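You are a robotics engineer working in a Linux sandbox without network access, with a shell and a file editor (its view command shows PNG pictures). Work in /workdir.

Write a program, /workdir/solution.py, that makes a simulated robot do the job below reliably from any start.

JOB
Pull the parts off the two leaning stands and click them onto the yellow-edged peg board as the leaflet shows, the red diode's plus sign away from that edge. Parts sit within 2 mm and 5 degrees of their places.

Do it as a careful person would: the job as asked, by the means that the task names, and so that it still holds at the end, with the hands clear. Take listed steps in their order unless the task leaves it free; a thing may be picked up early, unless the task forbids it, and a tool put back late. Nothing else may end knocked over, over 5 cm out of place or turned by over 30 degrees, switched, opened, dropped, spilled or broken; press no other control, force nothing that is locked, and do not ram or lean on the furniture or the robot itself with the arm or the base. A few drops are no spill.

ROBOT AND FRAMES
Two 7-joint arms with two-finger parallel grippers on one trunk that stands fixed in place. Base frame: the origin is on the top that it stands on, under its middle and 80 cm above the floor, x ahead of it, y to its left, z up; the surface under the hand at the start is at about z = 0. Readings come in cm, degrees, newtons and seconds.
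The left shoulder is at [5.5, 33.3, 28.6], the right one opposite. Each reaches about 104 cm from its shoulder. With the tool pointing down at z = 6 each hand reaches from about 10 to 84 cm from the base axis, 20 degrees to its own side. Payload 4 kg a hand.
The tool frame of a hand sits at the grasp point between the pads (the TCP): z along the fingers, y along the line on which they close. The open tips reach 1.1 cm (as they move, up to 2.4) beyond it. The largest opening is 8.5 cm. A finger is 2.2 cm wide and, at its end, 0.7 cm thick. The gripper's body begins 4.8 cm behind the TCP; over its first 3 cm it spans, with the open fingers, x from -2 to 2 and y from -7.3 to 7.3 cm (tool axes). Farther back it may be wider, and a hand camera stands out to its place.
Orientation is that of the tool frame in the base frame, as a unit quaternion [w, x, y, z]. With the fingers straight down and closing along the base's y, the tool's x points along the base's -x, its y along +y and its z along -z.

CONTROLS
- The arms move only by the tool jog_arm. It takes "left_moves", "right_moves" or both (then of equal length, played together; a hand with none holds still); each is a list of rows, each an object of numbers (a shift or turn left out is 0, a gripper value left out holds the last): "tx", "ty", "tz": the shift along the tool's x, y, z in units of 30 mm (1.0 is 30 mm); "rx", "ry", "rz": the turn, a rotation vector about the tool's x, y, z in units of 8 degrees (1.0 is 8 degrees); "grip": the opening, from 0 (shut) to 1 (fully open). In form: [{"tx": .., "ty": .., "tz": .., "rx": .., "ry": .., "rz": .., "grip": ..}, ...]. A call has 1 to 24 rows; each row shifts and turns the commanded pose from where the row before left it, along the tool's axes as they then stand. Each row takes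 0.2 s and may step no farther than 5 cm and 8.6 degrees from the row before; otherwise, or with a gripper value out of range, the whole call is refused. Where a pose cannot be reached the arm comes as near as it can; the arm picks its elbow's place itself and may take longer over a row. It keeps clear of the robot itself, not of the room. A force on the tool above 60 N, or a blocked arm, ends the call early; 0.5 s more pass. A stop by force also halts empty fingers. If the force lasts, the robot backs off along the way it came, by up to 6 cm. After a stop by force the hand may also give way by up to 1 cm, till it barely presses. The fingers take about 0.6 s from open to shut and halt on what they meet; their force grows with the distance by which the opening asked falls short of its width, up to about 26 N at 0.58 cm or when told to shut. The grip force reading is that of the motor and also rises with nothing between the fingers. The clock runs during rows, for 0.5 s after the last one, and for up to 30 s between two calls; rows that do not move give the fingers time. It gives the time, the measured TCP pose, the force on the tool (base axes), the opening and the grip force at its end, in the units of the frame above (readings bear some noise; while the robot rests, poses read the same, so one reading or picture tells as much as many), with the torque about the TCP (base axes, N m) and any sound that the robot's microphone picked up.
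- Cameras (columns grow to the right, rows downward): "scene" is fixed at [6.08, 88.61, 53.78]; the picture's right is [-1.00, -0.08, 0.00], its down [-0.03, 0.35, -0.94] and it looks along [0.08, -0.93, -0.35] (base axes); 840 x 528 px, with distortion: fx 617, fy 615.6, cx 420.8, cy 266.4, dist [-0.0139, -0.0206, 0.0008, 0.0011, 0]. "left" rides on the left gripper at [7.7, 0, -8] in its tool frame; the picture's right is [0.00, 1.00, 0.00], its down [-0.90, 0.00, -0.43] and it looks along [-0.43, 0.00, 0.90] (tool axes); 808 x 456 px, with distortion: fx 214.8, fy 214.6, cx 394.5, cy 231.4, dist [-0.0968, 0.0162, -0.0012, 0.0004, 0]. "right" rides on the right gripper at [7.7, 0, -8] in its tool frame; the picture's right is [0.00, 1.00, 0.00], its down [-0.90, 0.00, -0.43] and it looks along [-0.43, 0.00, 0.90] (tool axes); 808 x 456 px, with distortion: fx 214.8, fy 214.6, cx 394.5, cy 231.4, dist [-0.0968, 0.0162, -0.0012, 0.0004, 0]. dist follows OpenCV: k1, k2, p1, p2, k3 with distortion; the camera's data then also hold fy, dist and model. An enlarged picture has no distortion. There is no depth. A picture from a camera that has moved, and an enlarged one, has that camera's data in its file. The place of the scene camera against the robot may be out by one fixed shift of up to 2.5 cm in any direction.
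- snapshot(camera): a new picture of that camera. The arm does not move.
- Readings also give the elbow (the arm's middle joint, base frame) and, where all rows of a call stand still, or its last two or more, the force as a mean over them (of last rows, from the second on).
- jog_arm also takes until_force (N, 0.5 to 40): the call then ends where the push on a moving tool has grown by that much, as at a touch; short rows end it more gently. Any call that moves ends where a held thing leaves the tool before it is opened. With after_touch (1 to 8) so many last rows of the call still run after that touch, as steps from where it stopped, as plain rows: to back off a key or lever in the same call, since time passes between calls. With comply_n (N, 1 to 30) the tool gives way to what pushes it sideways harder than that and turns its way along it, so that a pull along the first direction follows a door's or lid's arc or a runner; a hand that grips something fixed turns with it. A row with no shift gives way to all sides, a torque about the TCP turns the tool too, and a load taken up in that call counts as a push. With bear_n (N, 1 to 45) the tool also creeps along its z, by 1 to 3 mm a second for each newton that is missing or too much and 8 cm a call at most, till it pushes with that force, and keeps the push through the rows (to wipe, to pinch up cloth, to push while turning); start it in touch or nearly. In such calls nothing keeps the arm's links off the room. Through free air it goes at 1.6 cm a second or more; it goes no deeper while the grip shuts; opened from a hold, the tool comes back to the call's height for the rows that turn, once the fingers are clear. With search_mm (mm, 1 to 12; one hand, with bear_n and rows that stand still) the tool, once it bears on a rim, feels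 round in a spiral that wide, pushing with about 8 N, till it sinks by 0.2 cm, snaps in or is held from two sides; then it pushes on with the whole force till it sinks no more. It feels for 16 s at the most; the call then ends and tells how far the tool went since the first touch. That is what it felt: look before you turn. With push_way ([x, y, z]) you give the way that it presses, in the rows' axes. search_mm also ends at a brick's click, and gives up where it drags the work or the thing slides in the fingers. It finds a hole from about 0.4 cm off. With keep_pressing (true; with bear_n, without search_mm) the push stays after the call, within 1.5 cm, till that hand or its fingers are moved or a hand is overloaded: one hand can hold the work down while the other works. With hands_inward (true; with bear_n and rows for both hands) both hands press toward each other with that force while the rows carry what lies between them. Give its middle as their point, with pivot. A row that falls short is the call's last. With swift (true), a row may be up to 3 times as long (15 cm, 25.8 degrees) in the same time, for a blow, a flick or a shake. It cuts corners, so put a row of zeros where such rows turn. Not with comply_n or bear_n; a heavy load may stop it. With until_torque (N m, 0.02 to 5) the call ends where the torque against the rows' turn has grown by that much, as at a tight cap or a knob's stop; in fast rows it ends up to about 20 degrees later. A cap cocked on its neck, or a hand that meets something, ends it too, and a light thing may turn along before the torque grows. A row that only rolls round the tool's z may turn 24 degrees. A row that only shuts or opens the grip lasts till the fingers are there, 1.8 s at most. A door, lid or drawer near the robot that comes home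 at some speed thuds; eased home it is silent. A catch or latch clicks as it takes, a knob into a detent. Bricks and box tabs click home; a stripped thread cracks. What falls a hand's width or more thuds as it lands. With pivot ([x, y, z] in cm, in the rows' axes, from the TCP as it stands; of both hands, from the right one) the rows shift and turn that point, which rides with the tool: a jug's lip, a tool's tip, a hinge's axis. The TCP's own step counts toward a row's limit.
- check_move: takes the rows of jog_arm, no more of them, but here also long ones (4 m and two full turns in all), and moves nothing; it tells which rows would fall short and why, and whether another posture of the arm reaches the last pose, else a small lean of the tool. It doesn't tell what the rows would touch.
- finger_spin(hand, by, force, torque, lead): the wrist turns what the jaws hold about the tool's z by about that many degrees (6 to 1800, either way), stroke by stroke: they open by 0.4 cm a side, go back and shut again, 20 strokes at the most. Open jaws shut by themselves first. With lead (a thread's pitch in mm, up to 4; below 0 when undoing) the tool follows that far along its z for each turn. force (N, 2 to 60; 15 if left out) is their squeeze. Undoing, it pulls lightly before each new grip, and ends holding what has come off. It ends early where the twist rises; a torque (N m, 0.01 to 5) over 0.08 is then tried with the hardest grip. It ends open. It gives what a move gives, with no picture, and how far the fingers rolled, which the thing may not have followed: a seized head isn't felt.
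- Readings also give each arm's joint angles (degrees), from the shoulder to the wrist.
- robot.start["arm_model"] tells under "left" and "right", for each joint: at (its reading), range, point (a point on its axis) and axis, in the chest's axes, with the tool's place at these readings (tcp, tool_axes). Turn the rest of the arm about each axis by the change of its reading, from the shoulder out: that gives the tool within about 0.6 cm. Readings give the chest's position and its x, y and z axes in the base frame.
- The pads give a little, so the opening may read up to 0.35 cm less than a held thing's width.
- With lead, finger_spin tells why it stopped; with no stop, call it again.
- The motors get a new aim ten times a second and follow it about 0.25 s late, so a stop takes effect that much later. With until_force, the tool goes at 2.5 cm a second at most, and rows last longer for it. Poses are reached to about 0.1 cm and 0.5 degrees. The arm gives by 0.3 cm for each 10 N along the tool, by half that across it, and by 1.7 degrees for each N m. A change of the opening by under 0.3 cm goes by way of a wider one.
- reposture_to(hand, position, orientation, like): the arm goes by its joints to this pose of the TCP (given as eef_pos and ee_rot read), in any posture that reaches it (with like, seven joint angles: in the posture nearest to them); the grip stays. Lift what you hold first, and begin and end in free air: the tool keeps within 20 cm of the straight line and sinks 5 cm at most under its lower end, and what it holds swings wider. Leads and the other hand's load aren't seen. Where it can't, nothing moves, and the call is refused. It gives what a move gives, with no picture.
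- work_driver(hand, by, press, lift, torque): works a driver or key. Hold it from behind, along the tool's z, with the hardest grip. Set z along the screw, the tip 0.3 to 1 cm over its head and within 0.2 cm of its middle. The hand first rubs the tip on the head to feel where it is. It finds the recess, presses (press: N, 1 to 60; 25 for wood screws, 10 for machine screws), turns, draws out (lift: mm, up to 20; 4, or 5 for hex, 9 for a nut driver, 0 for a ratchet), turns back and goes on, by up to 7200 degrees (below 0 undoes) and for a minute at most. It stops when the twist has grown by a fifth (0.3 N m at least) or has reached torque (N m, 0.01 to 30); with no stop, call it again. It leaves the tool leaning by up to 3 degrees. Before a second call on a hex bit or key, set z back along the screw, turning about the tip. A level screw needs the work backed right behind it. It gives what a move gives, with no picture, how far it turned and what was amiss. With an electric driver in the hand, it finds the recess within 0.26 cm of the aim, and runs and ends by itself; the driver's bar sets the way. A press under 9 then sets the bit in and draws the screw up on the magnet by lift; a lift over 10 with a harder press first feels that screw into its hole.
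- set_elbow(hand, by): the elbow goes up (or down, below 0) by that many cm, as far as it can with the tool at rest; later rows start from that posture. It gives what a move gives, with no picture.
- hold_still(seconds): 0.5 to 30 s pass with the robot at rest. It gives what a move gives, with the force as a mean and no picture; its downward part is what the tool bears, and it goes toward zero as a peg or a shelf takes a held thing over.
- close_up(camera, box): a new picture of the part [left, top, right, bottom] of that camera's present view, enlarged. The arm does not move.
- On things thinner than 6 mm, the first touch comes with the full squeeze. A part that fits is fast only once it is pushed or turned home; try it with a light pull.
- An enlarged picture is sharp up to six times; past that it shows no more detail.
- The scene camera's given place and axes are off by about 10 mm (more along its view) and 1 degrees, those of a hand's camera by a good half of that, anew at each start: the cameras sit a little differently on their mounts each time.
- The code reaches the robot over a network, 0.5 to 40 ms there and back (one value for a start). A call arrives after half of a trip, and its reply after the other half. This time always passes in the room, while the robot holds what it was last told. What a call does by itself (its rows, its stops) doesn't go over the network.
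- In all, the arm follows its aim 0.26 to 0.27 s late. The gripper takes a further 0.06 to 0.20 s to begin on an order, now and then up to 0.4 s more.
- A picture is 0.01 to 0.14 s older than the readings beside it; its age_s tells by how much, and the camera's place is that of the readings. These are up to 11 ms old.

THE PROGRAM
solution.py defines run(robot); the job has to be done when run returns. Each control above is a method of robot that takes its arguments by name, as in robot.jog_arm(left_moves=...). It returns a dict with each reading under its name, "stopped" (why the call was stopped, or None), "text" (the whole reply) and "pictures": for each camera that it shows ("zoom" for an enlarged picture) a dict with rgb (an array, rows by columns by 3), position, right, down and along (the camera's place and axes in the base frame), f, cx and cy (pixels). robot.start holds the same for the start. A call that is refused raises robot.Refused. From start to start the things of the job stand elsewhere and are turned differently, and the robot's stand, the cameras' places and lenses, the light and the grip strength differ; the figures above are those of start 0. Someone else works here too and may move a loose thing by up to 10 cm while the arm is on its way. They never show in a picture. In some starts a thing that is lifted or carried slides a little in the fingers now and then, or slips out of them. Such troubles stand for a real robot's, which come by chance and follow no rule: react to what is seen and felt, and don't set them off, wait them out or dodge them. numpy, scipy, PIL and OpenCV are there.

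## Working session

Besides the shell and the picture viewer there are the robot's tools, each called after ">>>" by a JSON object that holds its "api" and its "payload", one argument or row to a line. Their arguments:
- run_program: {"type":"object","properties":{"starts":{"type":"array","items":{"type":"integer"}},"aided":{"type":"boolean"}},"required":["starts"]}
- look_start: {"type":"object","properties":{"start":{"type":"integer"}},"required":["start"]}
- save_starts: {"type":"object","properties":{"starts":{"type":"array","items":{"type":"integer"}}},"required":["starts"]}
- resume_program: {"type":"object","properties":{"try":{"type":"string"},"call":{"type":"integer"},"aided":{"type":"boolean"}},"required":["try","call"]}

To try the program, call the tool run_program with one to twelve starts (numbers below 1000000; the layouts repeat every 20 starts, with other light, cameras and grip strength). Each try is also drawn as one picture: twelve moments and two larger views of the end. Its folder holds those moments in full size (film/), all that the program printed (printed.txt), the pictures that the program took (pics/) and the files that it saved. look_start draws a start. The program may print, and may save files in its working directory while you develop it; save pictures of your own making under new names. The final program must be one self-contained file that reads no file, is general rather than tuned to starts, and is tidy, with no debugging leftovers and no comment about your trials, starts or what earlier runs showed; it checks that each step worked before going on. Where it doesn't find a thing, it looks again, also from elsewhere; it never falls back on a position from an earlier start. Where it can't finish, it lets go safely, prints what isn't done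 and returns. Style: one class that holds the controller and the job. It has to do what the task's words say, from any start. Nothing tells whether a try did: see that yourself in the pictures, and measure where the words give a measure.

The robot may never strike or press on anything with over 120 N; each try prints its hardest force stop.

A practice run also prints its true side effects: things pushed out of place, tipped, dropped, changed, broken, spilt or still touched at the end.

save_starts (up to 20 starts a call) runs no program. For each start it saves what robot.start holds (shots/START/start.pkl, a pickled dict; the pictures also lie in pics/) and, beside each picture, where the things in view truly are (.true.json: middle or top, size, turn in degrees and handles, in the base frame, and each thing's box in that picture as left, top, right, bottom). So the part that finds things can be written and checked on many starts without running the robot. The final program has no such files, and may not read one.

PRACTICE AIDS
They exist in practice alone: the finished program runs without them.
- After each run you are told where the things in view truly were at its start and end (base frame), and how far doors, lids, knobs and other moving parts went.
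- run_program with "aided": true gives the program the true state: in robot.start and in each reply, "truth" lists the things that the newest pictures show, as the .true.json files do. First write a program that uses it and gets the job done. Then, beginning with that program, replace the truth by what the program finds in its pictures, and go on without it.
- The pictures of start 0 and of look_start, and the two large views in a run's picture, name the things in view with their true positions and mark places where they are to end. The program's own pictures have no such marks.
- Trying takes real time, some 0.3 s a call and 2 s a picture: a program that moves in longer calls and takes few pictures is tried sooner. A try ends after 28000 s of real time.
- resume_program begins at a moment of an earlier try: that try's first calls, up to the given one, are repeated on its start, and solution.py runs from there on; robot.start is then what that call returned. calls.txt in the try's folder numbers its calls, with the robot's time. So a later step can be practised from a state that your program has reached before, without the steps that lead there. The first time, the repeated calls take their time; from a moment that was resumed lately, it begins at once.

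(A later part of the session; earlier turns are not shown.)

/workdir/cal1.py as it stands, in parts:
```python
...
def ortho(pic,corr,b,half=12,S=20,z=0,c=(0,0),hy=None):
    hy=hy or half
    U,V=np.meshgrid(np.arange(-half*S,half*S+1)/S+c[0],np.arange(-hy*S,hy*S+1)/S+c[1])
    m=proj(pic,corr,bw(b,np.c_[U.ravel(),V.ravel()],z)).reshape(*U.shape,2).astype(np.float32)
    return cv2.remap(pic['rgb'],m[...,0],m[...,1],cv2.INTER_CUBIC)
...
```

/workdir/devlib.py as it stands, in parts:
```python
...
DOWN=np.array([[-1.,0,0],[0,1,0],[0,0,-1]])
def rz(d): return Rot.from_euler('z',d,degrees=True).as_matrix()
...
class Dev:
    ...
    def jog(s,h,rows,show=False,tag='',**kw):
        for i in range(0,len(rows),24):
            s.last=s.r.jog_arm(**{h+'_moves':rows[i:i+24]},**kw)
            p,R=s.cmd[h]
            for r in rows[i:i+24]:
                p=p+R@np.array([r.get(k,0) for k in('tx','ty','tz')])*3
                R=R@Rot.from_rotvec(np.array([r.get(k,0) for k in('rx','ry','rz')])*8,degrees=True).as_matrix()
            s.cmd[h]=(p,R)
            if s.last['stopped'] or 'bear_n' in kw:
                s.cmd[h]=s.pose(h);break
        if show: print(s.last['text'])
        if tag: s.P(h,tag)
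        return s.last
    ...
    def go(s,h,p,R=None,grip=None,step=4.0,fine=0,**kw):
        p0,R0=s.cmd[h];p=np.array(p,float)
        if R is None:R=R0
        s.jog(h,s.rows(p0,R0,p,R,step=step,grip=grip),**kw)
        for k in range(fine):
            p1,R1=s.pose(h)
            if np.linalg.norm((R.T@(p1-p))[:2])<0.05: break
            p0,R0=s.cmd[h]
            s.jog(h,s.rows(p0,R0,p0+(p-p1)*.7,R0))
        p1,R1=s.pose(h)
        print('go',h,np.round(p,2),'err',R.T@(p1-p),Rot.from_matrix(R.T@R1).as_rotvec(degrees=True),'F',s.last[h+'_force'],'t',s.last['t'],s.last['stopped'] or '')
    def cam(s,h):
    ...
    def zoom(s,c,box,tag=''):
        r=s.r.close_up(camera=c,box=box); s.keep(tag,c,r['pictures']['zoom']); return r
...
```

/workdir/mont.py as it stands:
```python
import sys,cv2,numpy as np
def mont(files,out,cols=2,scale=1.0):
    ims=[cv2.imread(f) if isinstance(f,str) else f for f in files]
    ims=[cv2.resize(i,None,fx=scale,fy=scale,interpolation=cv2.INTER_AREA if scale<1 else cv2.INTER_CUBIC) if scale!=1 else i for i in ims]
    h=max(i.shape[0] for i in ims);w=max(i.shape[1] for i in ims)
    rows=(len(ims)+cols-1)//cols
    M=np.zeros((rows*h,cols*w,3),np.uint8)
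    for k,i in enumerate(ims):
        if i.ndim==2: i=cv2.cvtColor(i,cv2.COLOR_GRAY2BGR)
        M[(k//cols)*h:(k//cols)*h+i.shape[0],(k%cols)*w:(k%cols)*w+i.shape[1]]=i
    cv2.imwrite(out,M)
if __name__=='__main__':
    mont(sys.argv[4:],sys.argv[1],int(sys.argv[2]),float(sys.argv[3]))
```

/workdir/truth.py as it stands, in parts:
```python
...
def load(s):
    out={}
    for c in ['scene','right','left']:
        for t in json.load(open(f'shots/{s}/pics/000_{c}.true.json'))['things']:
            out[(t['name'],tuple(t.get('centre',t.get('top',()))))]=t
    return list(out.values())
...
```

```bash
cd /workdir; cut -c1-170 runs/014_start12/printed.txt | head -24; python -c "
import pickle,cv2,numpy as np
from mont import mont
L=pickle.load(open('runs/014_start12/log.pkl','rb'))
mont([i['pic']['rgb'][...,::-1] for i in L],'v/a.png',4)
"
```

```text
go right [41.5   0.81  4.6 ] err [-0.01  0.03  0.  ] [-0.12 -0.11  0.06] F [0.0, -0.4, -1.1] t 59.5 
go right [41.5   0.81  4.4 ] err [0.03 0.14 0.04] [-0.12 -0.11  0.06] F [-0.1, -0.6, -1.0] t 60.7 
low p [41.47  0.95  4.36] Ft [ 0.08 -0.61  1.  ] Tt [-0.   -0.02  0.02] op 1.39 29.9 t 60.7 []
open p [41.42  0.95  4.34] Ft [-0.22 -0.49  0.2 ] Tt [-0.01 -0.03  0.01] op 2.27 0.0 t 62.0 []
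go right [41.5   0.81  3.95] err [ 0.11  0.01 -0.06] [-0.12 -0.11  0.06] F [0.4, -0.3, 0.0] t 64.3 
shut p [41.39  0.82  4.01] Ft [-0.01 -0.3  -0.2 ] Tt [-0.   -0.01 -0.03] op 1.42 29.6 t 65.9 []
lift p [41.5   0.82  4.22] Ft [-0.  -0.1 -0.5] Tt [ 0.04 -0.   -0.05] op 1.42 29.9 t 67.2 []
lift p [41.49  0.83  4.47] Ft [ 0.2  -0.01 -0.8 ] Tt [-0.01 -0.01 -0.01] op 1.42 29.9 t 68.6 []
lift p [41.59  0.83  4.76] Ft [-0.13 -0.7  -0.  ] Tt [-0.02  0.    0.03] op 1.42 29.8 t 70.0 []
go right [41.5   0.81  4.6 ] err [ 0.03 -0.08  0.  ] [-0.12 -0.11  0.06] F [-0.5, -0.7, 0.3] t 73.7 
go right [41.5   0.81  4.15] err [0.05 0.1  0.01] [0.   0.   0.06] F [0.0, -1.1, 0.5] t 75.5 
low p [41.45  0.91  4.14] Ft [-0.04 -1.1  -0.5 ] Tt [0.02 0.05 0.01] op 1.42 30.5 t 75.5 []
open p [41.46  0.96  4.02] Ft [ 0.7  -0.03 -1.1 ] Tt [-0.01  0.    0.02] op 2.31 0.0 t 76.8 []
go right [41.5   0.81  3.95] err [ 0.13 -0.06  0.  ] [-0.   -0.11  0.06] F [-0.6, 0.4, -0.6] t 79.1 
shut p [41.37  0.79  3.96] Ft [0.33 0.79 0.6 ] Tt [-0.01  0.    0.01] op 1.38 29.6 t 80.7 []
lift p [41.45  0.78  4.26] Ft [0.13 0.7  0.1 ] Tt [ 0.01 -0.02  0.04] op 1.38 30.1 t 82.0 []
lift p [41.45  0.78  4.55] Ft [-0.18  0.51  0.1 ] Tt [0.   0.02 0.02] op 1.38 30.1 t 83.4 []
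lift p [41.51  0.79  4.81] Ft [ 0.23  0.89 -0.5 ] Tt [-0.01 -0.02 -0.02] op 1.38 30.3 t 84.7 []
go right [41.5   0.81  4.6 ] err [-0.02 -0.07 -0.01] [-0.   -0.11  0.06] F [-0.5, 1.0, -1.0] t 88.5 
go right [41.5   0.81  4.  ] err [ 0.11  0.11 -0.06] [-0.   -0.11  0.06] F [0.2, -0.9, -0.4] t 90.4 
low p [41.39  0.92  4.06] Ft [-0.23 -0.89  0.4 ] Tt [ 0.04 -0.    0.02] op 1.38 29.5 t 90.4 []
open p [41.39  0.92  4.06] Ft [0.11 0.2  0.5 ] Tt [-0.   -0.02  0.02] op 2.32 0.1 t 92.0 []
go right [41.5   0.81  3.95] err [-0.12 -0.02 -0.01] [0.   0.   0.06] F [0.1, 0.4, 0.1] t 94.2 
shut p [41.56  0.83  3.94] Ft [-0.26  1.21 -0.3 ] Tt [ 0.03 -0.02 -0.04] op 1.41 29.8 t 95.8 []
```

View /workdir/v/a.png

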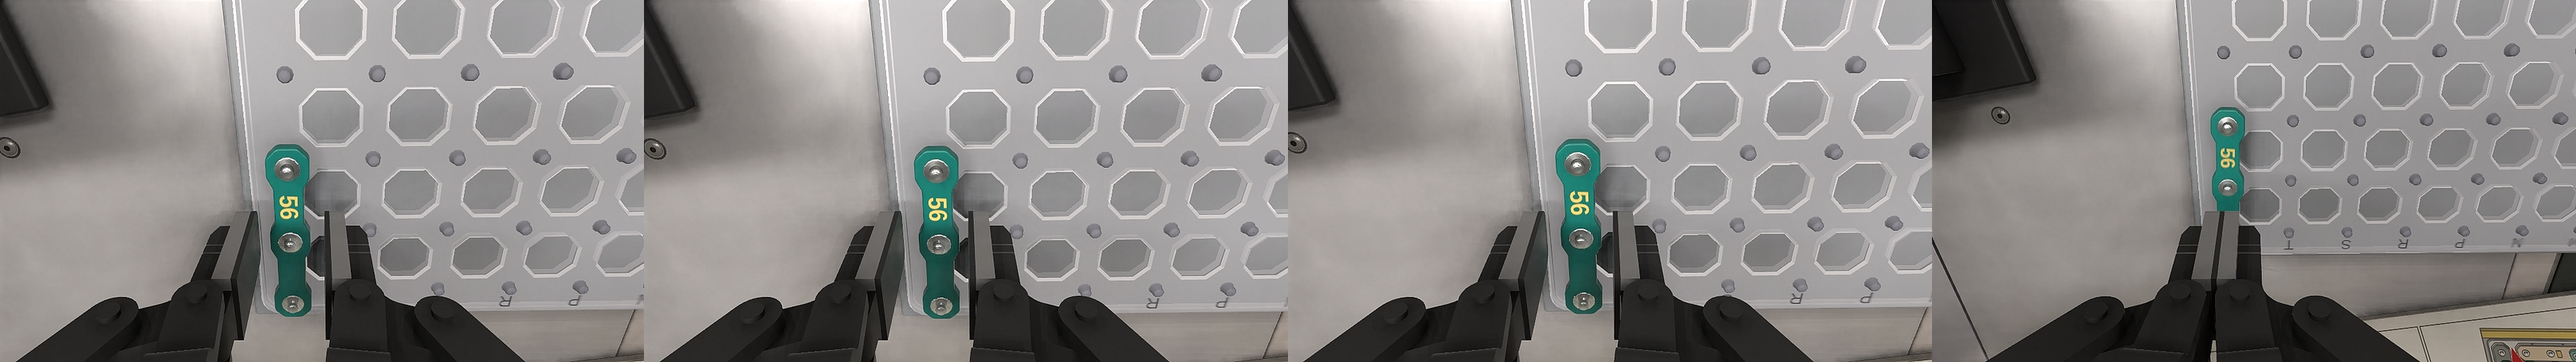

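```bash
cd /workdir; ls runs/007_start12 runs/007_start12/pics runs/014_start12/pics; python -c "
import pickle,cv2,numpy as np,glob
from mont import mont
L=pickle.load(open('runs/014_start12/log.pkl','rb'))
a=cv2.imread(sorted(glob.glob('runs/007_start12/pics/*zoom.png'))[-1])
mont([i['pic']['rgb'][100:420,260:520,::-1] for i in L]+[a[100:420,260:520]],'v/a.png',5,1.6)
"
```

```text
runs/007_start12:
calls.txt
film
film.png
pics
printed.txt
solution.py

runs/007_start12/pics:
082_zoom.json
082_zoom.png

runs/014_start12/pics:
070_zoom.json
070_zoom.png
088_zoom.json
088_zoom.png
106_zoom.json
106_zoom.png
138_zoom.json
138_zoom.png
```

View /workdir/v/a.png

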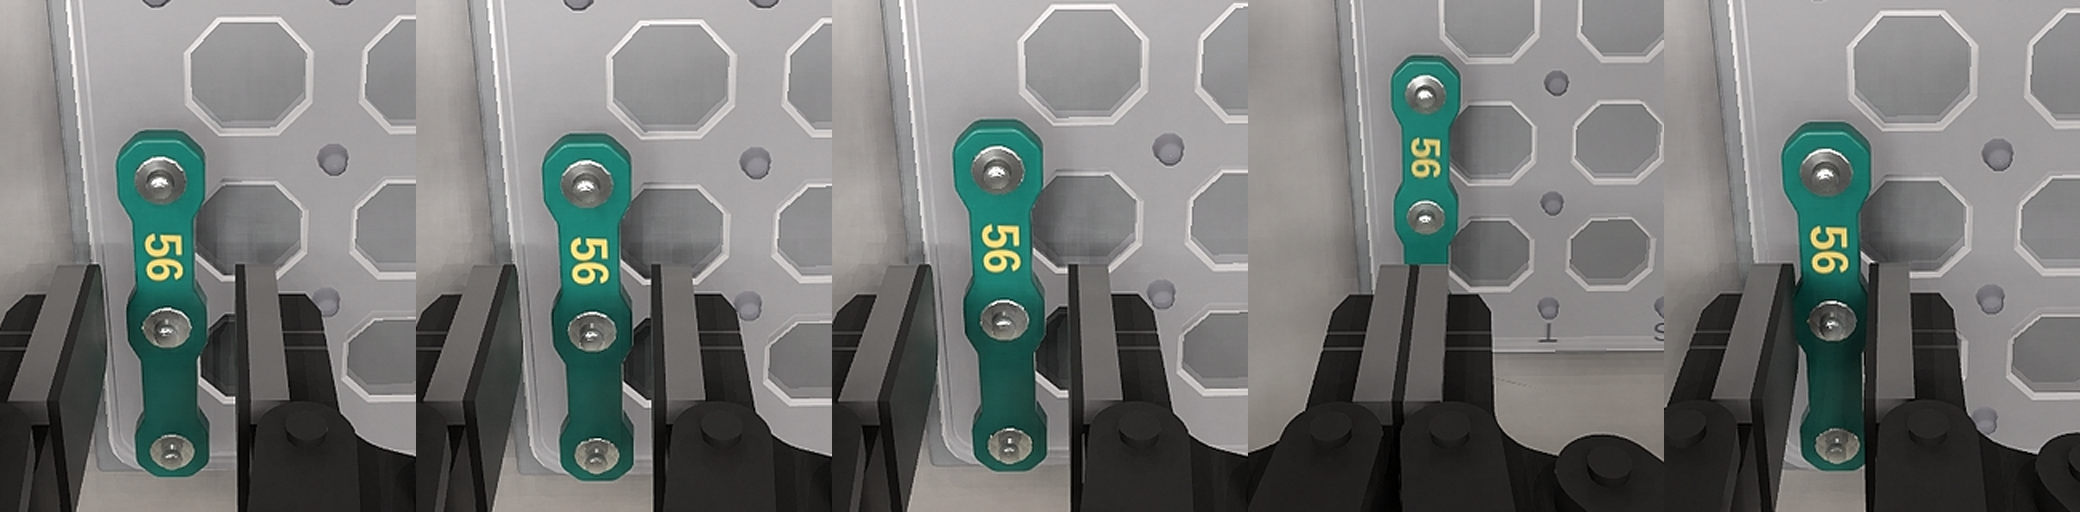

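View /workdir/runs/007_start12/film.png

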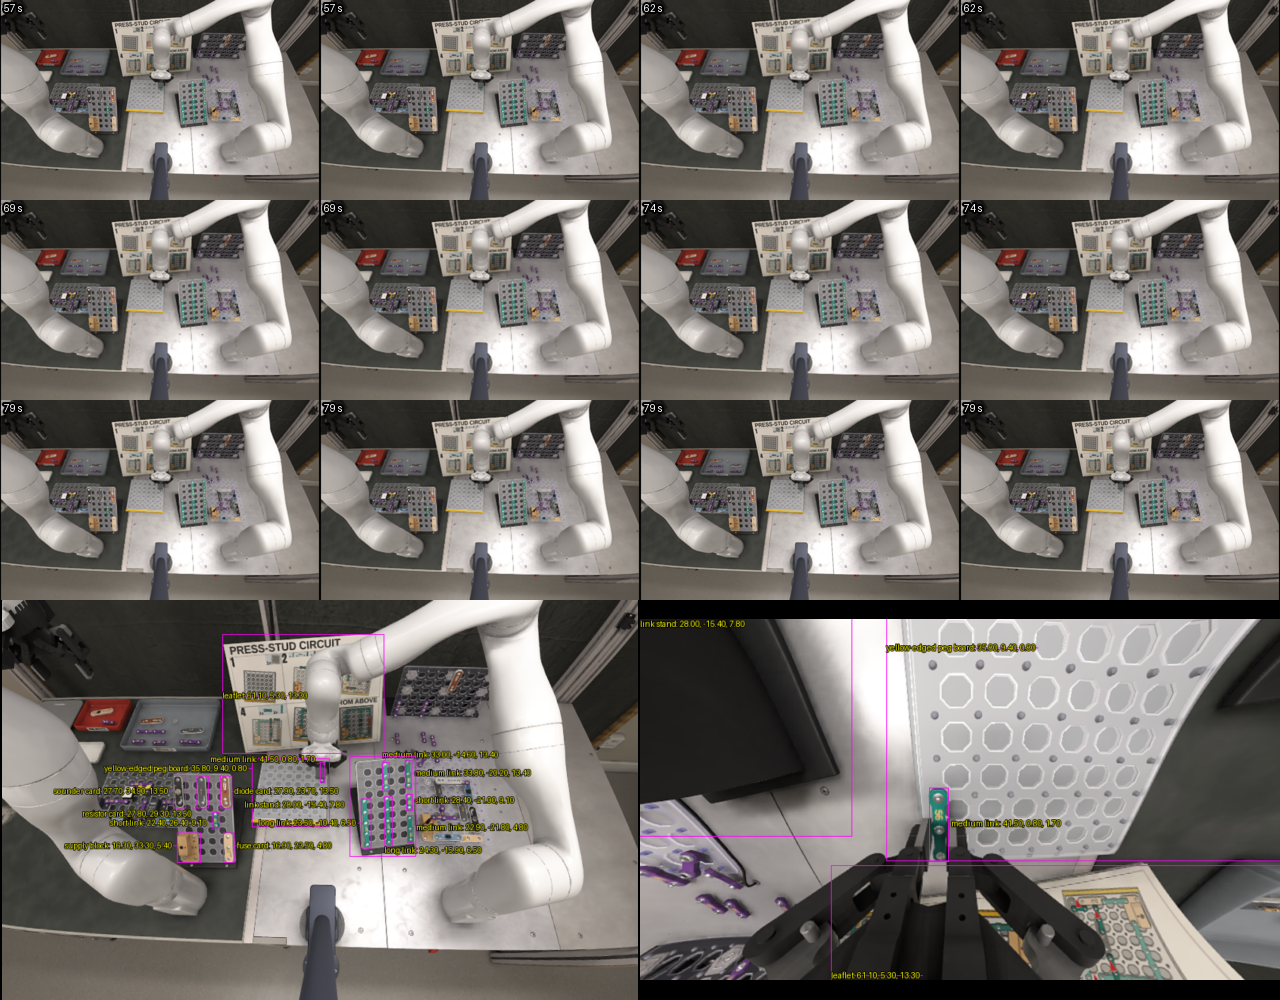

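```bash
cd /workdir; tail -2 runs/014_start12/calls.txt; cat devlib.py > solution.py; cat >> solution.py <<'E'
def run(robot):
    d=Dev(robot)
    h='right'
    Rb=rz(-2);T=np.array([41.5,0.81,0])
    R=Rb@DOWN
    d.go(h,T+[0,0,4.9],R,fine=2)
    for k in range(30):
        d.jog(h,[{'tz':0.03},{},{},{}],tag='press')
        if 'snap' in d.last['text'] or d.last[h+'_force'][2]>26: break
    d.go(h,T+[0,0,6],R)
    d.jog(h,[{'grip':.27},{},{}],tag='open')
    d.go(h,T+[0,0,3.95],R,fine=2)
    d.jog(h,[{'grip':0},{},{}],tag='shut')
    for k in range(5): d.jog(h,[{'tz':-0.05},{},{},{}],tag='lift')
    d.go(h,T+[0,0,3.95],R)
    d.jog(h,[{'grip':.27},{},{}],tag='open')
E
```

```text
114 125.9 s jog_arm
115 125.9 s close_up
```

>>> {"api": "resume_program", "payload": {
  "try": "014_start12",
  "call": 114
}}

```text
start 12: the program ran to its end; ended at 168 s after 33 calls; force stops 0; side effects: none; picture: runs/015_start12/film.png
truly, at the start (base frame, cm): yellow-edged peg board middle [35.8, 9.4, 0.8], turned -92.0 degrees; supply block middle [16.3, 33.3, 5.4], turned -89.0 degrees; fuse card middle [16.9, 23.5, 4.8], turned 1.0 degrees; sounder card middle [27.7, 34.9, 13.5], turned 1.0 degrees; resistor card middle [27.8, 29.3, 13.5], turned 1.0 degrees; long link middle [23.5, -10.4, 6.5], turned 8.0 degrees; medium link middle [32.3, -9.1, 13.4], turned 8.0 degrees; diode card middle [27.9, 23.7, 13.5], turned 1.0 degrees; long link middle [24.3, -15.9, 6.5], turned 8.0 degrees; medium link middle [33.1, -14.7, 13.4], turned 8.0 degrees; medium link middle [22.9, -21.8, 4.8], turned 8.0 degrees; medium link middle [33.8, -20.2, 13.4], turned 8.0 degrees; short link middle [22.4, 26.4, 9.1], turned 1.0 degrees; short link middle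 [28.4, -21.0, 9.1], turned 8.0 degrees; leaflet middle [61.1, 5.3, 13.3], turned -83.0 degrees; link stand middle [28.0, -15.4, 7.8], turned -82.0 degrees
truly, at the end (base frame, cm): yellow-edged peg board middle [35.9, 9.3, 0.8], turned -92.0 degrees; supply block middle [16.3, 33.3, 5.4], turned -89.0 degrees; fuse card middle [16.9, 23.5, 4.8], turned 1.0 degrees; sounder card middle [27.7, 34.9, 13.5], turned 1.0 degrees; resistor card middle [27.8, 29.3, 13.5], turned 1.0 degrees; long link middle [23.5, -10.4, 6.5], turned 8.0 degrees; medium link middle [41.6, 0.8, 1.7], turned -2.0 degrees; diode card middle [27.9, 23.7, 13.5], turned 1.0 degrees; long link middle [24.3, -15.9, 6.5], turned 8.0 degrees; medium link middle [33.0, -14.6, 13.4], turned 8.0 degrees; medium link middle [22.9, -21.8, 4.8], turned 8.0 degrees; medium link middle [33.8, -20.2, 13.4], turned 8.0 degrees; short link middle [22.4, 26.4, 9.1], turned 1.0 degrees; short link middle [28.4, -21.0, 9.1], turned 8.0 degrees; leaflet middle [61.1, 5.3, 13.3], turned -83.0 degrees; link stand middle [28.0, -15.4, 7.8], turned -82.0 degrees
 0.02 -0.01 -0.02] op 0.0 19.7 t 134.5 []
press p [41.55  0.9   4.6 ] Ft [-0.05 -1.5  -4.6 ] Tt [ 0.01 -0.    0.04] op 0.0 19.9 t 135.8 []
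press p [41.55  0.9   4.59] Ft [ 0.82 -1.83 -6.7 ] Tt [ 0.06 -0.02 -0.  ] op 0.0 20.8 t 137.2 []
press p [41.55  0.9   4.59] Ft [ 1.39 -2.57 -8.4 ] Tt [ 0.05  0.02 -0.  ] op 0.0 20.5 t 138.5 []
press p [41.55  0.89  4.58] Ft [  1.12  -1.62 -10.61] Tt [ 0.06  0.02 -0.  ] op 0.0 20.3 t 139.9 []
press p [41.55  0.9   4.58] Ft [  1.73  -4.09 -12.8 ] Tt [ 0.07  0.09 -0.02] op 0.0 20.0 t 141.2 []
press p [41.55  0.89  4.58] Ft [  2.88  -2.48 -14.41] Tt [ 0.1   0.04 -0.  ] op 0.0 19.6 t 142.6 []
press p [41.55  0.89  4.57] Ft [  1.44  -3.42 -16.81] Tt [ 0.04  0.07 -0.02] op 0.0 20.0 t 143.9 []
press p [41.55  0.89  4.57] Ft [  2.17  -2.75 -17.31] Tt [0.09 0.11 0.02] op 0.0 20.3 t 145.2 []
press p [41.55  0.9   4.57] Ft [  2.71  -3.16 -18.62] Tt [ 0.07  0.05 -0.02] op 0.0 20.3 t 146.6 []
press p [41.55  0.9   4.57] Ft [  3.06  -4.41 -19.71] Tt [ 0.06  0.1  -0.04] op 0.0 19.8 t 147.9 []
press p [41.55  0.9   4.57] Ft [  3.36  -4.33 -22.01] Tt [ 0.16  0.06 -0.  ] op 0.0 20.6 t 149.3 []
press p [41.54  0.91  4.57] Ft [  2.88  -5.35 -21.91] Tt [ 0.12  0.05 -0.01] op 0.0 19.5 t 150.7 []
press p [41.55  0.91  4.56] Ft [  2.74  -5.95 -24.41] Tt [ 0.16  0.08 -0.04] op 0.0 20.2 t 152.0 []
press p [41.55  0.92  4.56] Ft [  4.23  -7.47 -26.69] Tt [ 0.22  0.12 -0.01] op 0.0 20.3 t 153.3 []
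go right [41.5   0.81  6.  ] err [ 0.07  0.26 -0.15] [-0.12 -0.11  0.06] F [0.3, -0.6, 0.3] t 154.1 
open p [41.45  1.07  6.13] Ft [ 0.87 -0.73 -0.1 ] Tt [ 0.01  0.02 -0.  ] op 2.27 0.1 t 155.6 []
go right [41.5   0.81  3.95] err [-0.03  0.    0.01] [-0.12 -0.11  0.06] F [-0.5, 0.1, -0.4] t 157.1 
shut p [41.52  0.82  3.95] Ft [-0.81 -0.27 -0.1 ] Tt [ 0.03 -0.05 -0.05] op 1.39 29.6 t 158.9 []
lift p [41.48  0.78  3.95] Ft [-0.48  0.22  3.9 ] Tt [ 0.01 -0.    0.02] op 1.39 30.1 t 160.2 []
lift p [41.48  0.81  4.12] Ft [ 0.31 -0.01  5.5 ] Tt [ 0.05 -0.    0.01] op 1.39 30.2 t 161.6 []
lift p [41.44  0.8   4.25] Ft [-0.28  0.32  5.1 ] Tt [ 0.05 -0.06  0.02] op 1.39 29.9 t 162.9 []
lift p [41.5   0.73  4.44] Ft [1.26 1.56 5.6 ] Tt [ 0.06 -0.    0.02] op 1.39 30.5 t 164.3 []
lift p [41.5   0.73  4.62] Ft [0.34 0.79 5.2 ] Tt [ 0.06 -0.03 -0.01] op 1.39 29.8 t 165.6 []
go right [41.5   0.81  3.95] err [-0.13 -0.03 -0.06] [-0.12 -0.11  0.06] F [0.7, -2.0, -4.3] t 166.4 
open p [41.63  0.78  4.01] Ft [0.92 0.57 0.3 ] Tt [-0.01  0.    0.03] op 2.31 0.1 t 168.3 []
```

```bash
cd /workdir; grep -n -i snap runs/015_start12/printed.txt runs/014_start12/printed.txt | cut -c1-200; head -8 runs/015_start12/printed.txt | cut -c1-200;  grep -n -i snap runs/006_start12/printed.txt | cut -c1-200; head -30 runs/006_start12/printed.txt | cut -c1-200
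```

```text
go right [41.5   0.81  4.9 ] err [-0.01  0.02 -0.14] [0.   0.   0.06] F [-0.5, -0.4, 0.0] t 126.4 
press p [41.52  0.78  4.96] Ft [ 0.3  -0.11  0.1 ] Tt [0.01 0.03 0.01] op 0.0 24.1 t 127.8 []
press p [41.5   0.77  4.85] Ft [-0.4   0.01  0.3 ] Tt [ 0.01 -0.01  0.  ] op 0.0 24.0 t 129.1 []
press p [41.55  0.78  4.72] Ft [-0.39  0.41  0.2 ] Tt [ 0.01 -0.   -0.01] op 0.0 23.7 t 130.4 []
press p [41.53  0.79  4.59] Ft [-0.34 -1.19  0.  ] Tt [-0.04  0.02 -0.02] op 0.0 19.4 t 131.8 []
press p [41.55  0.88  4.61] Ft [-0.82 -0.47 -1.6 ] Tt [ 0.04 -0.06  0.01] op 0.0 20.0 t 133.1 []
press p [41.55  0.89  4.61] Ft [-0.07 -1.8  -2.4 ] Tt [ 0.02 -0.01 -0.02] op 0.0 19.7 t 134.5 []
press p [41.55  0.9   4.6 ] Ft [-0.05 -1.5  -4.6 ] Tt [ 0.01 -0.    0.04] op 0.0 19.9 t 135.8 []
5:push p [41.5   0.78  3.94] Ft [-0.88  3.54 -2.18] Tt [-0.01 -0.03  0.09] op 1.39 29.6 t 63.7 ['heard: snap']
dict_keys(['stopped', 'text', 't', 'left_eef_pos', 'left_ee_rot', 'left_force', 'left_wrist_torque', 'left_opening', 'left_grasp_force', 'left_joint angles', 'left_elbow', 'right_eef_pos', 'right_ee_r
go right [41.45  0.8   4.2 ] err [ 0.04 -0.07 -0.06] [-0.11  0.    0.06] F [-0.3, 0.4, -0.9] t 60.2 
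push p [41.47  0.81  4.13] Ft [-1.16  1.24 -0.4 ] Tt [-0.03 -0.03  0.  ] op 1.39 29.9 t 61.4 []
push p [41.48  0.74  4.05] Ft [0.89 2.57 0.81] Tt [-0.05  0.02 -0.03] op 1.39 30.1 t 62.5 []
push p [41.5   0.78  3.94] Ft [-0.88  3.54 -2.18] Tt [-0.01 -0.03  0.09] op 1.39 29.6 t 63.7 ['heard: snap']
push p [41.5   0.78  3.94] Ft [-2.07  1.18 -2.69] Tt [-0.04 -0.04  0.01] op 1.39 30.3 t 64.8 []
push p [41.5   0.78  3.94] Ft [-2.2   0.7  -6.09] Tt [-0.07  0.02  0.01] op 1.39 29.6 t 66.0 []
push p [41.5   0.79  3.94] Ft [-1.97 -0.91 -7.59] Tt [ 0.04  0.02 -0.01] op 1.39 29.7 t 67.2 []
push p [41.5   0.79  3.93] Ft [  0.86  -0.51 -11.6 ] Tt [ 0.04  0.04 -0.  ] op 1.39 30.3 t 68.3 []
push p [41.5   0.79  3.93] Ft [  1.1   -1.41 -13.31] Tt [0.08 0.05 0.01] op 1.39 29.6 t 69.4 []
push p [41.51  0.79  3.93] Ft [  0.95  -2.54 -14.7 ] Tt [ 0.05  0.05 -0.  ] op 1.39 30.4 t 70.6 []
push p [41.51  0.79  3.93] Ft [ -0.82  -3.34 -15.9 ] Tt [0.05 0.02 0.07] op 1.39 29.4 t 71.7 []
push p [41.51  0.8   3.92] Ft [  0.14  -3.75 -18.99] Tt [ 0.1   0.05 -0.02] op 1.39 29.8 t 72.9 []
push p [41.51  0.79  3.91] Ft [  0.78  -2.79 -19.91] Tt [ 0.1   0.03 -0.02] op 1.39 29.7 t 74.0 []
push p [41.51  0.79  3.89] Ft [  0.88  -2.8  -20.21] Tt [0.08 0.01 0.02] op 1.39 30.1 t 75.2 []
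push p [41.51  0.8   3.87] Ft [  1.52  -4.02 -22.32] Tt [ 0.15  0.02 -0.  ] op 1.39 30.4 t 76.3 []
pull p [41.51  0.8   3.87] Ft [  0.44  -3.68 -20.81] Tt [ 0.13  0.05 -0.  ] op 1.39 29.7 t 77.5 []
pull p [41.5   0.8   3.87] Ft [ -1.1   -2.23 -18.4 ] Tt [ 0.06 -0.    0.02] op 1.39 29.7 t 78.7 []
pull p [41.5   0.8   3.87] Ft [ -1.46  -4.25 -16.59] Tt [ 0.11 -0.01 -0.02] op 1.39 30.1 t 79.8 []
pull p [41.5   0.8   3.87] Ft [ -2.33  -1.29 -13.39] Tt [ 0.04 -0.05 -0.01] op 1.39 29.6 t 81.0 []
pull p [41.5   0.8   3.87] Ft [ -0.74  -1.24 -14.9 ] Tt [ 0.09 -0.05 -0.  ] op 1.39 29.7 t 82.1 []
pull p [41.5   0.8   3.87] Ft [ -2.68  -0.28 -10.58] Tt [ 0.04 -0.04 -0.  ] op 1.39 30.2 t 83.3 []
pull p [41.5   0.8   3.87] Ft [-2.35  0.62 -8.48] Tt [ 0.03 -0.09 -0.  ] op 1.39 29.6 t 84.4 []
pull p [41.51  0.8   3.87] Ft [-0.83  0.26 -6.19] Tt [-0.01 -0.05 -0.02] op 1.39 30.0 t 85.6 []
pull p [41.51  0.8   3.88] Ft [-0.3   0.52 -5.1 ] Tt [ 0.03 -0.07  0.04] op 1.39 30.0 t 86.7 []
pull p [41.51  0.8   3.87] Ft [-1.36 -1.25 -2.79] Tt [ 0.02 -0.04 -0.02] op 1.39 29.5 t 87.9 []
pull p [41.51  0.8   3.88] Ft [-2.47  1.   -0.79] Tt [ 0.01 -0.1   0.02] op 1.39 29.8 t 89.0 []
pull p [41.45  0.74  3.88] Ft [-0.11 -0.4   2.8 ] Tt [ 0.04 -0.08  0.09] op 1.39 29.9 t 90.2 []
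pull p [41.5   0.79  3.93] Ft [-1.24 -1.65  4.81] Tt [ 0.09 -0.07 -0.  ] op 1.39 29.9 t 91.3 []
pull p [41.48  0.8   4.07] Ft [-0.83 -1.17  4.1 ] Tt [ 0.07 -0.04  0.02] op 1.39 29.6 t 92.5 []
```

```bash
cd /workdir; sed -i "s/            p,R=s.cmd\[h\]/            if 'heard' in s.last['text']: print('   HEARD',s.last['t'],[l for l in s.last['text'].split(chr(10)) if 'heard' in l])\n            p,R=s.cmd[h]/" base.py devlib.py; grep -n HEARD devlib.py | cut -c1-80; cat devlib.py > solution.py; cat >> solution.py <<'E'
def run(robot):
    d=Dev(robot)
    h='right'
    Rb=rz(-2);T=np.array([41.5,0.81,0])
    R=Rb@DOWN
    def pull():
        d.go(h,T+[0,0,6],R)
        d.jog(h,[{'grip':.27},{},{}])
        d.go(h,T+[0,0,3.95],R,fine=2)
        d.jog(h,[{'grip':0},{},{}],tag='shut')
        d.jog(h,[{'tz':-0.04}]*3+[{}]*3,tag='lift')
        fast=d.last[h+'_force'][2]<-2.5
        d.go(h,T+[0,0,4.2],R)
        d.jog(h,[{'grip':.27},{},{}],tag='open')
        d.go(h,T+[0,0,6],R)
        d.jog(h,[{'grip':0},{},{}])
        return fast
    for f in (0,4,8,14,22):
        if f:
            d.go(h,T+[0,0,4.9],R,fine=2)
            d.jog(h,[{'tz':0.03}]*20,until_force=f,tag='press %d'%f)
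        if pull(): break
E
```

```text
37:            if 'heard' in s.last['text']: print('   HEARD',s.last['t'],[l for
```

>>> {"api": "resume_program", "payload": {
  "try": "014_start12",
  "call": 114
}}

```text
start 12: the program ran to its end; ended at 138 s after 11 calls; force stops 0; side effects: none; picture: runs/016_start12/film.png
truly, at the start (base frame, cm): yellow-edged peg board middle [35.8, 9.4, 0.8], turned -92.0 degrees; supply block middle [16.3, 33.3, 5.4], turned -89.0 degrees; fuse card middle [16.9, 23.5, 4.8], turned 1.0 degrees; sounder card middle [27.7, 34.9, 13.5], turned 1.0 degrees; resistor card middle [27.8, 29.3, 13.5], turned 1.0 degrees; long link middle [23.5, -10.4, 6.5], turned 8.0 degrees; medium link middle [32.3, -9.1, 13.4], turned 8.0 degrees; diode card middle [27.9, 23.7, 13.5], turned 1.0 degrees; long link middle [24.3, -15.9, 6.5], turned 8.0 degrees; medium link middle [33.1, -14.7, 13.4], turned 8.0 degrees; medium link middle [22.9, -21.8, 4.8], turned 8.0 degrees; medium link middle [33.8, -20.2, 13.4], turned 8.0 degrees; short link middle [22.4, 26.4, 9.1], turned 1.0 degrees; short link middle [28.4, -21.0, 9.1], turned 8.0 degrees; leaflet middle [61.1, 5.3, 13.3], turned -83.0 degrees; link stand middle [28.0, -15.4, 7.8], turned -82.0 degrees
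truly, at the end (base frame, cm): yellow-edged peg board middle [35.8, 9.4, 0.8], turned -92.0 degrees; supply block middle [16.3, 33.3, 5.4], turned -89.0 degrees; fuse card middle [16.9, 23.5, 4.8], turned 1.0 degrees; sounder card middle [27.7, 34.9, 13.5], turned 1.0 degrees; resistor card middle [27.8, 29.3, 13.5], turned 1.0 degrees; long link middle [23.5, -10.4, 6.5], turned 8.0 degrees; medium link middle [41.5, 0.8, 1.7], turned -2.0 degrees; diode card middle [27.9, 23.7, 13.5], turned 1.0 degrees; long link middle [24.3, -15.9, 6.5], turned 8.0 degrees; medium link middle [33.0, -14.6, 13.4], turned 8.0 degrees; medium link middle [22.9, -21.8, 4.8], turned 8.0 degrees; medium link middle [33.8, -20.2, 13.4], turned 8.0 degrees; short link middle [22.4, 26.4, 9.1], turned 1.0 degrees; short link middle [28.4, -21.0, 9.1], turned 8.0 degrees; leaflet middle [61.1, 5.3, 13.3], turned -83.0 degrees; link stand middle [28.0, -15.4, 7.8], turned -82.0 degrees
go right [41.5   0.81  6.  ] err [ 0.01  0.06 -0.08] [0.   0.   0.06] F [-0.6, -0.4, -0.2] t 126.4 
go right [41.5   0.81  3.95] err [-0.06 -0.07  0.04] [0.   0.   0.06] F [-0.3, 0.0, 0.2] t 130.0 
shut p [41.57  0.8   3.89] Ft [-0.4   0.01 -0.1 ] Tt [ 0.05 -0.03  0.  ] op 1.42 30.0 t 131.7 []
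lift p [41.57  0.8   4.21] Ft [2.74 1.41 4.7 ] Tt [ 0.01 -0.03  0.03] op 1.42 29.7 t 133.5 []
go right [41.5   0.81  4.2 ] err [-0.09 -0.02  0.02] [0.   0.   0.06] F [-0.4, 0.7, -4.4] t 134.2 
open p [41.57  0.8   4.12] Ft [ 0.32  0.69 -0.5 ] Tt [-0.01  0.08 -0.02] op 2.28 0.0 t 136.1 []
go right [41.5   0.81  6.  ] err [-0.1   0.07  0.03] [0.   0.   0.06] F [0.8, -0.5, -1.0] t 136.8
```

```bash
cd /workdir; cat devlib.py > solution.py; sed -n '/^def run/,$p' runs/014_start12/solution.py | grep -v zoom | grep -v d.save >> solution.py; cat >> solution.py <<'E'
    d.jog(h,[{}]*5,tag='end')
E
sed -i "s/^        print('go',h/        if 0: print('go',h/" solution.py
```

```text
(no output)
```

>>> {"api": "resume_program", "payload": {
  "try": "005_start12",
  "call": 49
}}

```text
start 12: the program ran to its end; ended at 127 s after 63 calls; force stops 0; side effects: none; picture: runs/017_start12/film.png
truly, at the start (base frame, cm): yellow-edged peg board middle [35.8, 9.4, 0.8], turned -92.0 degrees; supply block middle [16.3, 33.3, 5.4], turned -89.0 degrees; fuse card middle [16.9, 23.5, 4.8], turned 1.0 degrees; sounder card middle [27.7, 34.9, 13.5], turned 1.0 degrees; resistor card middle [27.8, 29.3, 13.5], turned 1.0 degrees; long link middle [23.5, -10.4, 6.5], turned 8.0 degrees; medium link middle [32.3, -9.1, 13.4], turned 8.0 degrees; diode card middle [27.9, 23.7, 13.5], turned 1.0 degrees; long link middle [24.3, -15.9, 6.5], turned 8.0 degrees; medium link middle [33.1, -14.7, 13.4], turned 8.0 degrees; medium link middle [22.9, -21.8, 4.8], turned 8.0 degrees; medium link middle [33.8, -20.2, 13.4], turned 8.0 degrees; short link middle [22.4, 26.4, 9.1], turned 1.0 degrees; short link middle [28.4, -21.0, 9.1], turned 8.0 degrees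; leaflet middle [61.1, 5.3, 13.3], turned -83.0 degrees; link stand middle [28.0, -15.4, 7.8], turned -82.0 degrees
truly, at the end (base frame, cm): yellow-edged peg board middle [35.8, 9.4, 0.8], turned -92.0 degrees; supply block middle [16.3, 33.3, 5.4], turned -89.0 degrees; fuse card middle [16.9, 23.5, 4.8], turned 1.0 degrees; sounder card middle [27.7, 34.9, 13.5], turned 1.0 degrees; resistor card middle [27.8, 29.3, 13.5], turned 1.0 degrees; long link middle [23.5, -10.4, 6.5], turned 8.0 degrees; medium link middle [41.5, 0.8, 1.7], turned -2.0 degrees; diode card middle [27.9, 23.7, 13.5], turned 1.0 degrees; long link middle [24.3, -15.9, 6.5], turned 8.0 degrees; medium link middle [33.0, -14.6, 13.4], turned 8.0 degrees; medium link middle [22.9, -21.8, 4.8], turned 8.0 degrees; medium link middle [33.8, -20.2, 13.4], turned 8.0 degrees; short link middle [22.4, 26.4, 9.1], turned 1.0 degrees; short link middle [28.4, -21.0, 9.1], turned 8.0 degrees; leaflet middle [61.1, 5.3, 13.3], turned -83.0 degrees; link stand middle [28.0, -15.4, 7.8], turned -82.0 degrees
[41.46  1.04  4.1 ] Ft [ 0.3  -0.11  1.2 ] Tt [-0.   -0.01 -0.01] op 2.29 0.0 t 76.9 []
shut p [41.47  0.8   3.89] Ft [0.26 1.59 0.1 ] Tt [0.02 0.02 0.02] op 1.39 30.0 t 80.7 []
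lift p [41.47  0.79  4.22] Ft [ 0.71  0.37 -0.5 ] Tt [ 0.04 -0.03 -0.  ] op 1.39 29.7 t 82.0 []
lift p [41.43  0.76  4.52] Ft [ 0.6   0.08 -0.  ] Tt [-0.02  0.    0.03] op 1.39 29.9 t 83.4 []
lift p [41.48  0.75  4.84] Ft [ 0.39 -0.41  1.  ] Tt [-0.01  0.01 -0.02] op 1.39 29.7 t 84.7 []
low p [41.52  1.11  4.08] Ft [0.01 0.3  0.2 ] Tt [ 0.01 -0.03 -0.01] op 1.39 29.3 t 88.9 []
open p [41.53  1.09  3.97] Ft [-0.01 -0.2  -0.3 ] Tt [0.02 0.04 0.03] op 2.33 0.1 t 90.4 []
shut p [41.44  0.82  3.88] Ft [-0.46  1.12  0.5 ] Tt [-0.03 -0.01 -0.01] op 1.4 29.3 t 94.0 []
lift p [41.54  0.78  4.27] Ft [ 0.3  -0.01 -0.  ] Tt [-0.01 -0.03  0.02] op 1.4 29.9 t 95.4 []
lift p [41.53  0.89  4.55] Ft [-0.82 -0.57  0.9 ] Tt [ 0.   -0.    0.04] op 1.4 29.9 t 96.7 []
lift p [41.5   0.87  4.83] Ft [ 0.16 -1.21 -0.4 ] Tt [-0.   -0.02  0.  ] op 1.4 29.7 t 98.1 []
open p [41.45  0.99  4.22] Ft [-0.48  0.62  0.5 ] Tt [ 0.01 -0.04 -0.02] op 2.31 0.1 t 103.8 []
shut p [41.42  0.91  5.9 ] Ft [ 0.09 -0.2   0.7 ] Tt [-0.    0.   -0.01] op 0.0 21.9 t 106.0 []
   HEARD 107.0 ['heard: snap']
press p [43.03  0.77  4.57] Ft [0.52 0.48 1.  ] Tt [0.   0.01 0.01] op 0.0 22.8 t 109.8 []
press p [43.03  0.77  4.57] Ft [-0.51 -0.18  0.4 ] Tt [-0.01 -0.01  0.  ] op 0.0 21.8 t 111.2 []
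press p [42.93  0.76  4.57] Ft [0.5  0.08 0.6 ] Tt [ 0.02 -0.   -0.  ] op 0.0 22.7 t 112.5 []
press p [43.05  0.77  4.45] Ft [0.12 0.5  0.2 ] Tt [ 0.04 -0.03 -0.02] op 0.0 22.3 t 113.8 []
press p [43.02  0.68  4.37] Ft [ 0.4  -0.01  0.1 ] Tt [-0.01  0.01  0.  ] op 0.0 22.3 t 115.2 []
press p [43.03  0.69  4.37] Ft [-0.4   0.01  0.1 ] Tt [-0.03  0.04 -0.03] op 0.0 22.1 t 116.5 []
press p [42.93  0.81  4.31] Ft [ 0.13  1.   -1.5 ] Tt [ 0.   -0.    0.02] op 0.0 20.0 t 117.9 []
press p [42.93  0.81  4.31] Ft [ 0.4  -0.01 -2.1 ] Tt [ 0.04  0.04 -0.04] op 0.0 20.1 t 119.2 []
press p [42.93  0.81  4.3 ] Ft [ 0.59 -0.02 -5.  ] Tt [ 0.01  0.03 -0.  ] op 0.0 20.0 t 120.6 []
press p [42.93  0.81  4.3 ] Ft [ 0.48 -0.42 -4.8 ] Tt [ 0.    0.04 -0.  ] op 0.0 20.1 t 121.9 []
press p [42.93  0.81  4.3 ] Ft [ 0.35 -1.01 -7.  ] Tt [ 0.03  0.09 -0.  ] op 0.0 20.3 t 123.3 []
press p [42.94  0.8   4.3 ] Ft [ 1.57 -0.85 -7.4 ] Tt [ 0.02  0.1  -0.04] op 0.0 20.4 t 124.6 []
end p [41.42  0.89  7.87] Ft [ 0.18 -0.61 -0.6 ] Tt [-0.01 -0.01  0.01] op 0.0 22.5 t 127.3 []
```

```bash
cd /workdir; cat > geo2.py <<'E'
from cal1 import *
corr,m,corr5,k,b5=pickle.load(open('geo.pkl','rb'))
L=pickle.load(open('runs/011_start13/log.pkl','rb'));M=[l for l in L if l['tag']=='module']
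mont([l['pic']['rgb'][...,::-1] for l in M],'v/a.png',2)
E
python geo2.py
```

```text
(no output)
```

View /workdir/v/a.png

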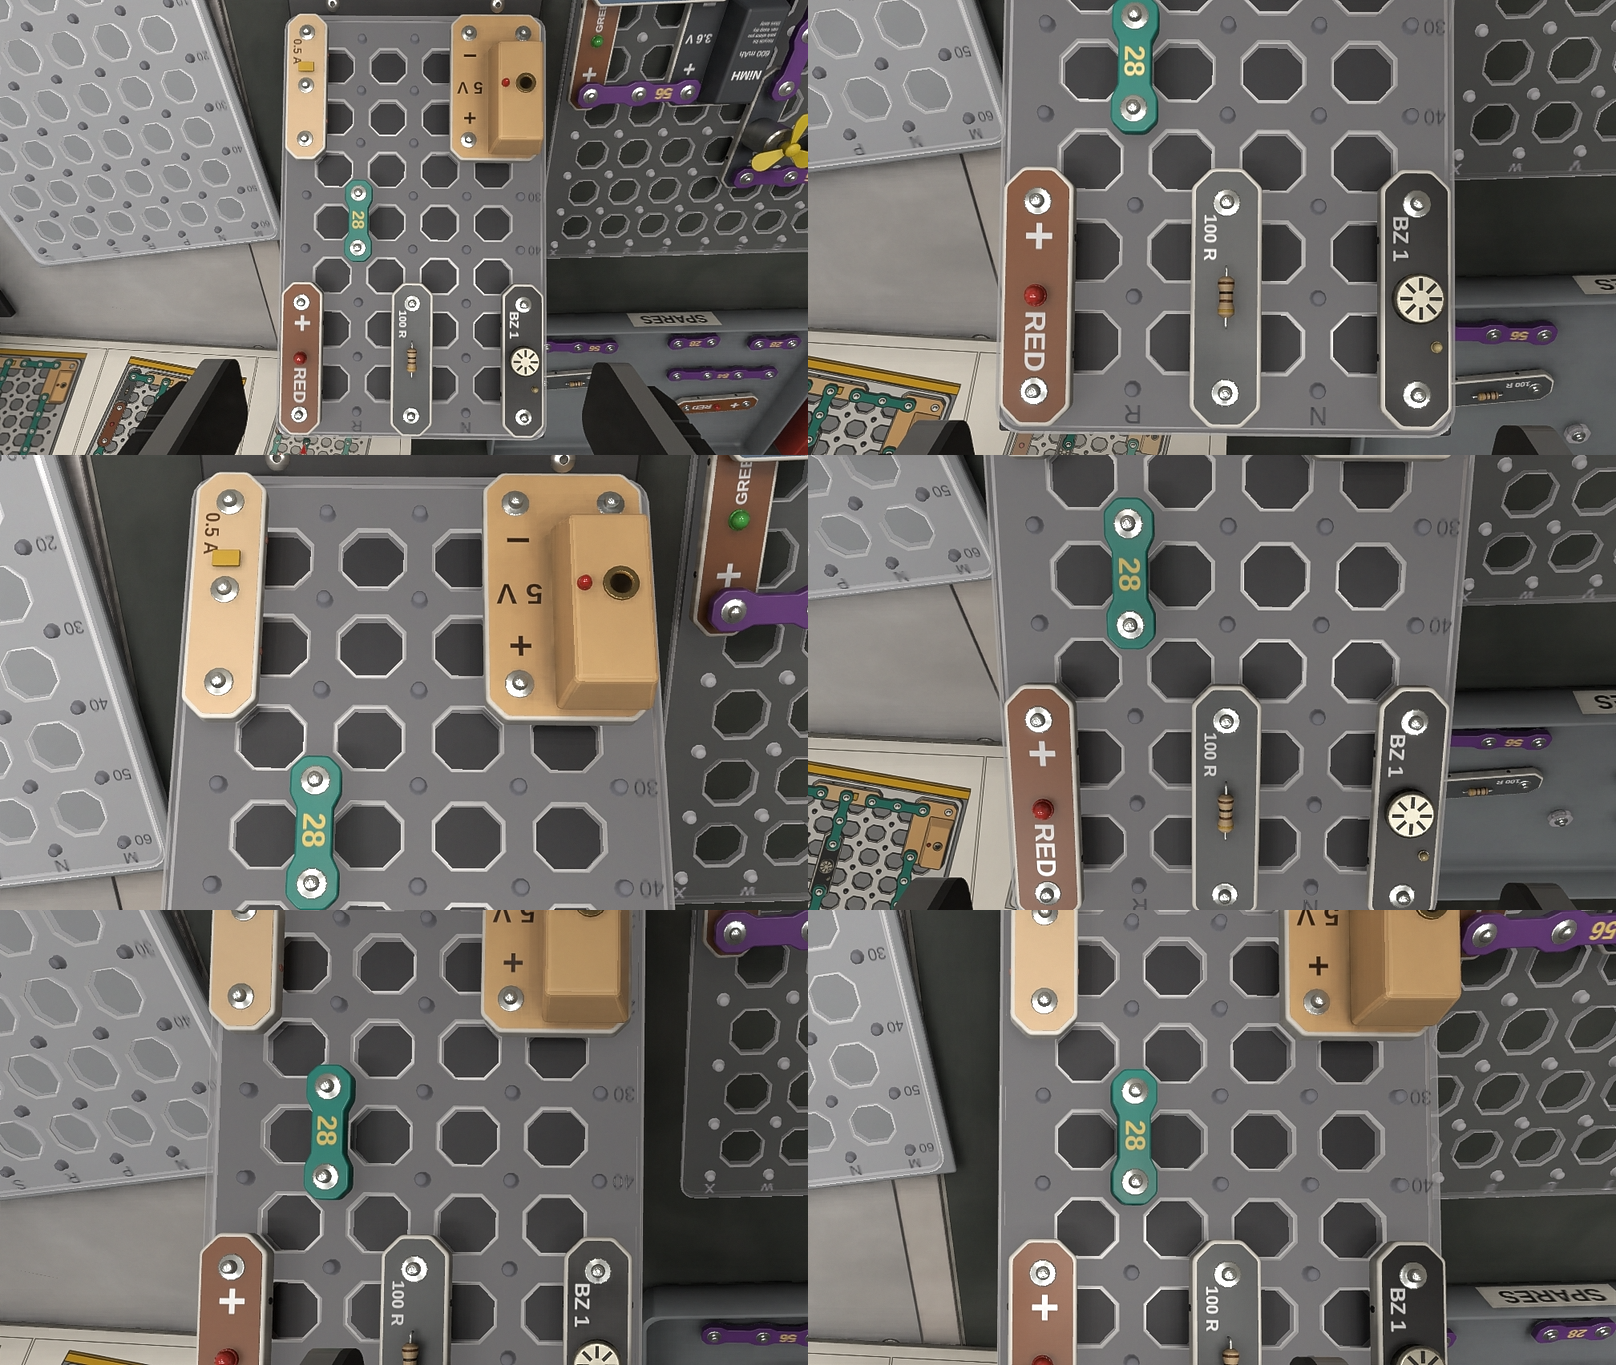

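```bash
cd /workdir; cat > geo2.py <<'E'
from cal1 import *
corr,m,corr5,k,b5=pickle.load(open('geo.pkl','rb'))
L=pickle.load(open('runs/011_start13/log.pkl','rb'));M=[l for l in L if l['tag']=='module']
L5=pickle.load(open('runs/005_start12/log.pkl','rb'))
def o(pic,cr,b,c,hy=1.4):
    S=100
    im=ortho(pic,cr,b,half=4.2,S=S,z=.76,c=c,hy=hy)[...,::-1].copy()
    for x in np.arange(-4,4.1,.5): 
        X=int((x+4.2)*S);cv2.line(im,(X,0),(X,14 if x%1==0 else 7),(0,0,255),1)
    for y in np.arange(-2.5,2.6,.5):
        Y=int((y+hy)*S);cv2.line(im,(0,Y),(14 if y%1==0 else 7,Y),(0,0,255),1)
    return im[::-1]
P=lambda c,r:((r-3.5)*2.8,(2-c)*2.8)
ims=[o(M[1]['pic'],corr,m,P(4,6)),o(M[1]['pic'],corr,m,P(2,6)),o(M[1]['pic'],corr,m,P(0,6)),o(M[2]['pic'],corr,m,P(4,1)),o(M[3]['pic'],corr,m,P(3,3.5)),o([l for l in L5 if l['tag']=='at'][0]['pic'],corr5,k,P(0,6)),o([l for l in L5 if l['tag']=='stand'][0]['pic'],corr5,k,P(2,2)),o([l for l in L5 if l['tag']=='stand'][0]['pic'],corr5,k,P(4,1))]
mont(ims,'v/a.png',2);a=cv2.imread('v/a.png')
mont([o(M[2]['pic'],corr,m,P(.5,1),2.8),o(M[0]['pic'],corr,m,P(.5,1),2.8)],'v/b.png',2);b=cv2.imread('v/b.png')
cv2.imwrite('v/a.png',np.r_[a,b])
E
python geo2.py
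```

```text
(no output)
```

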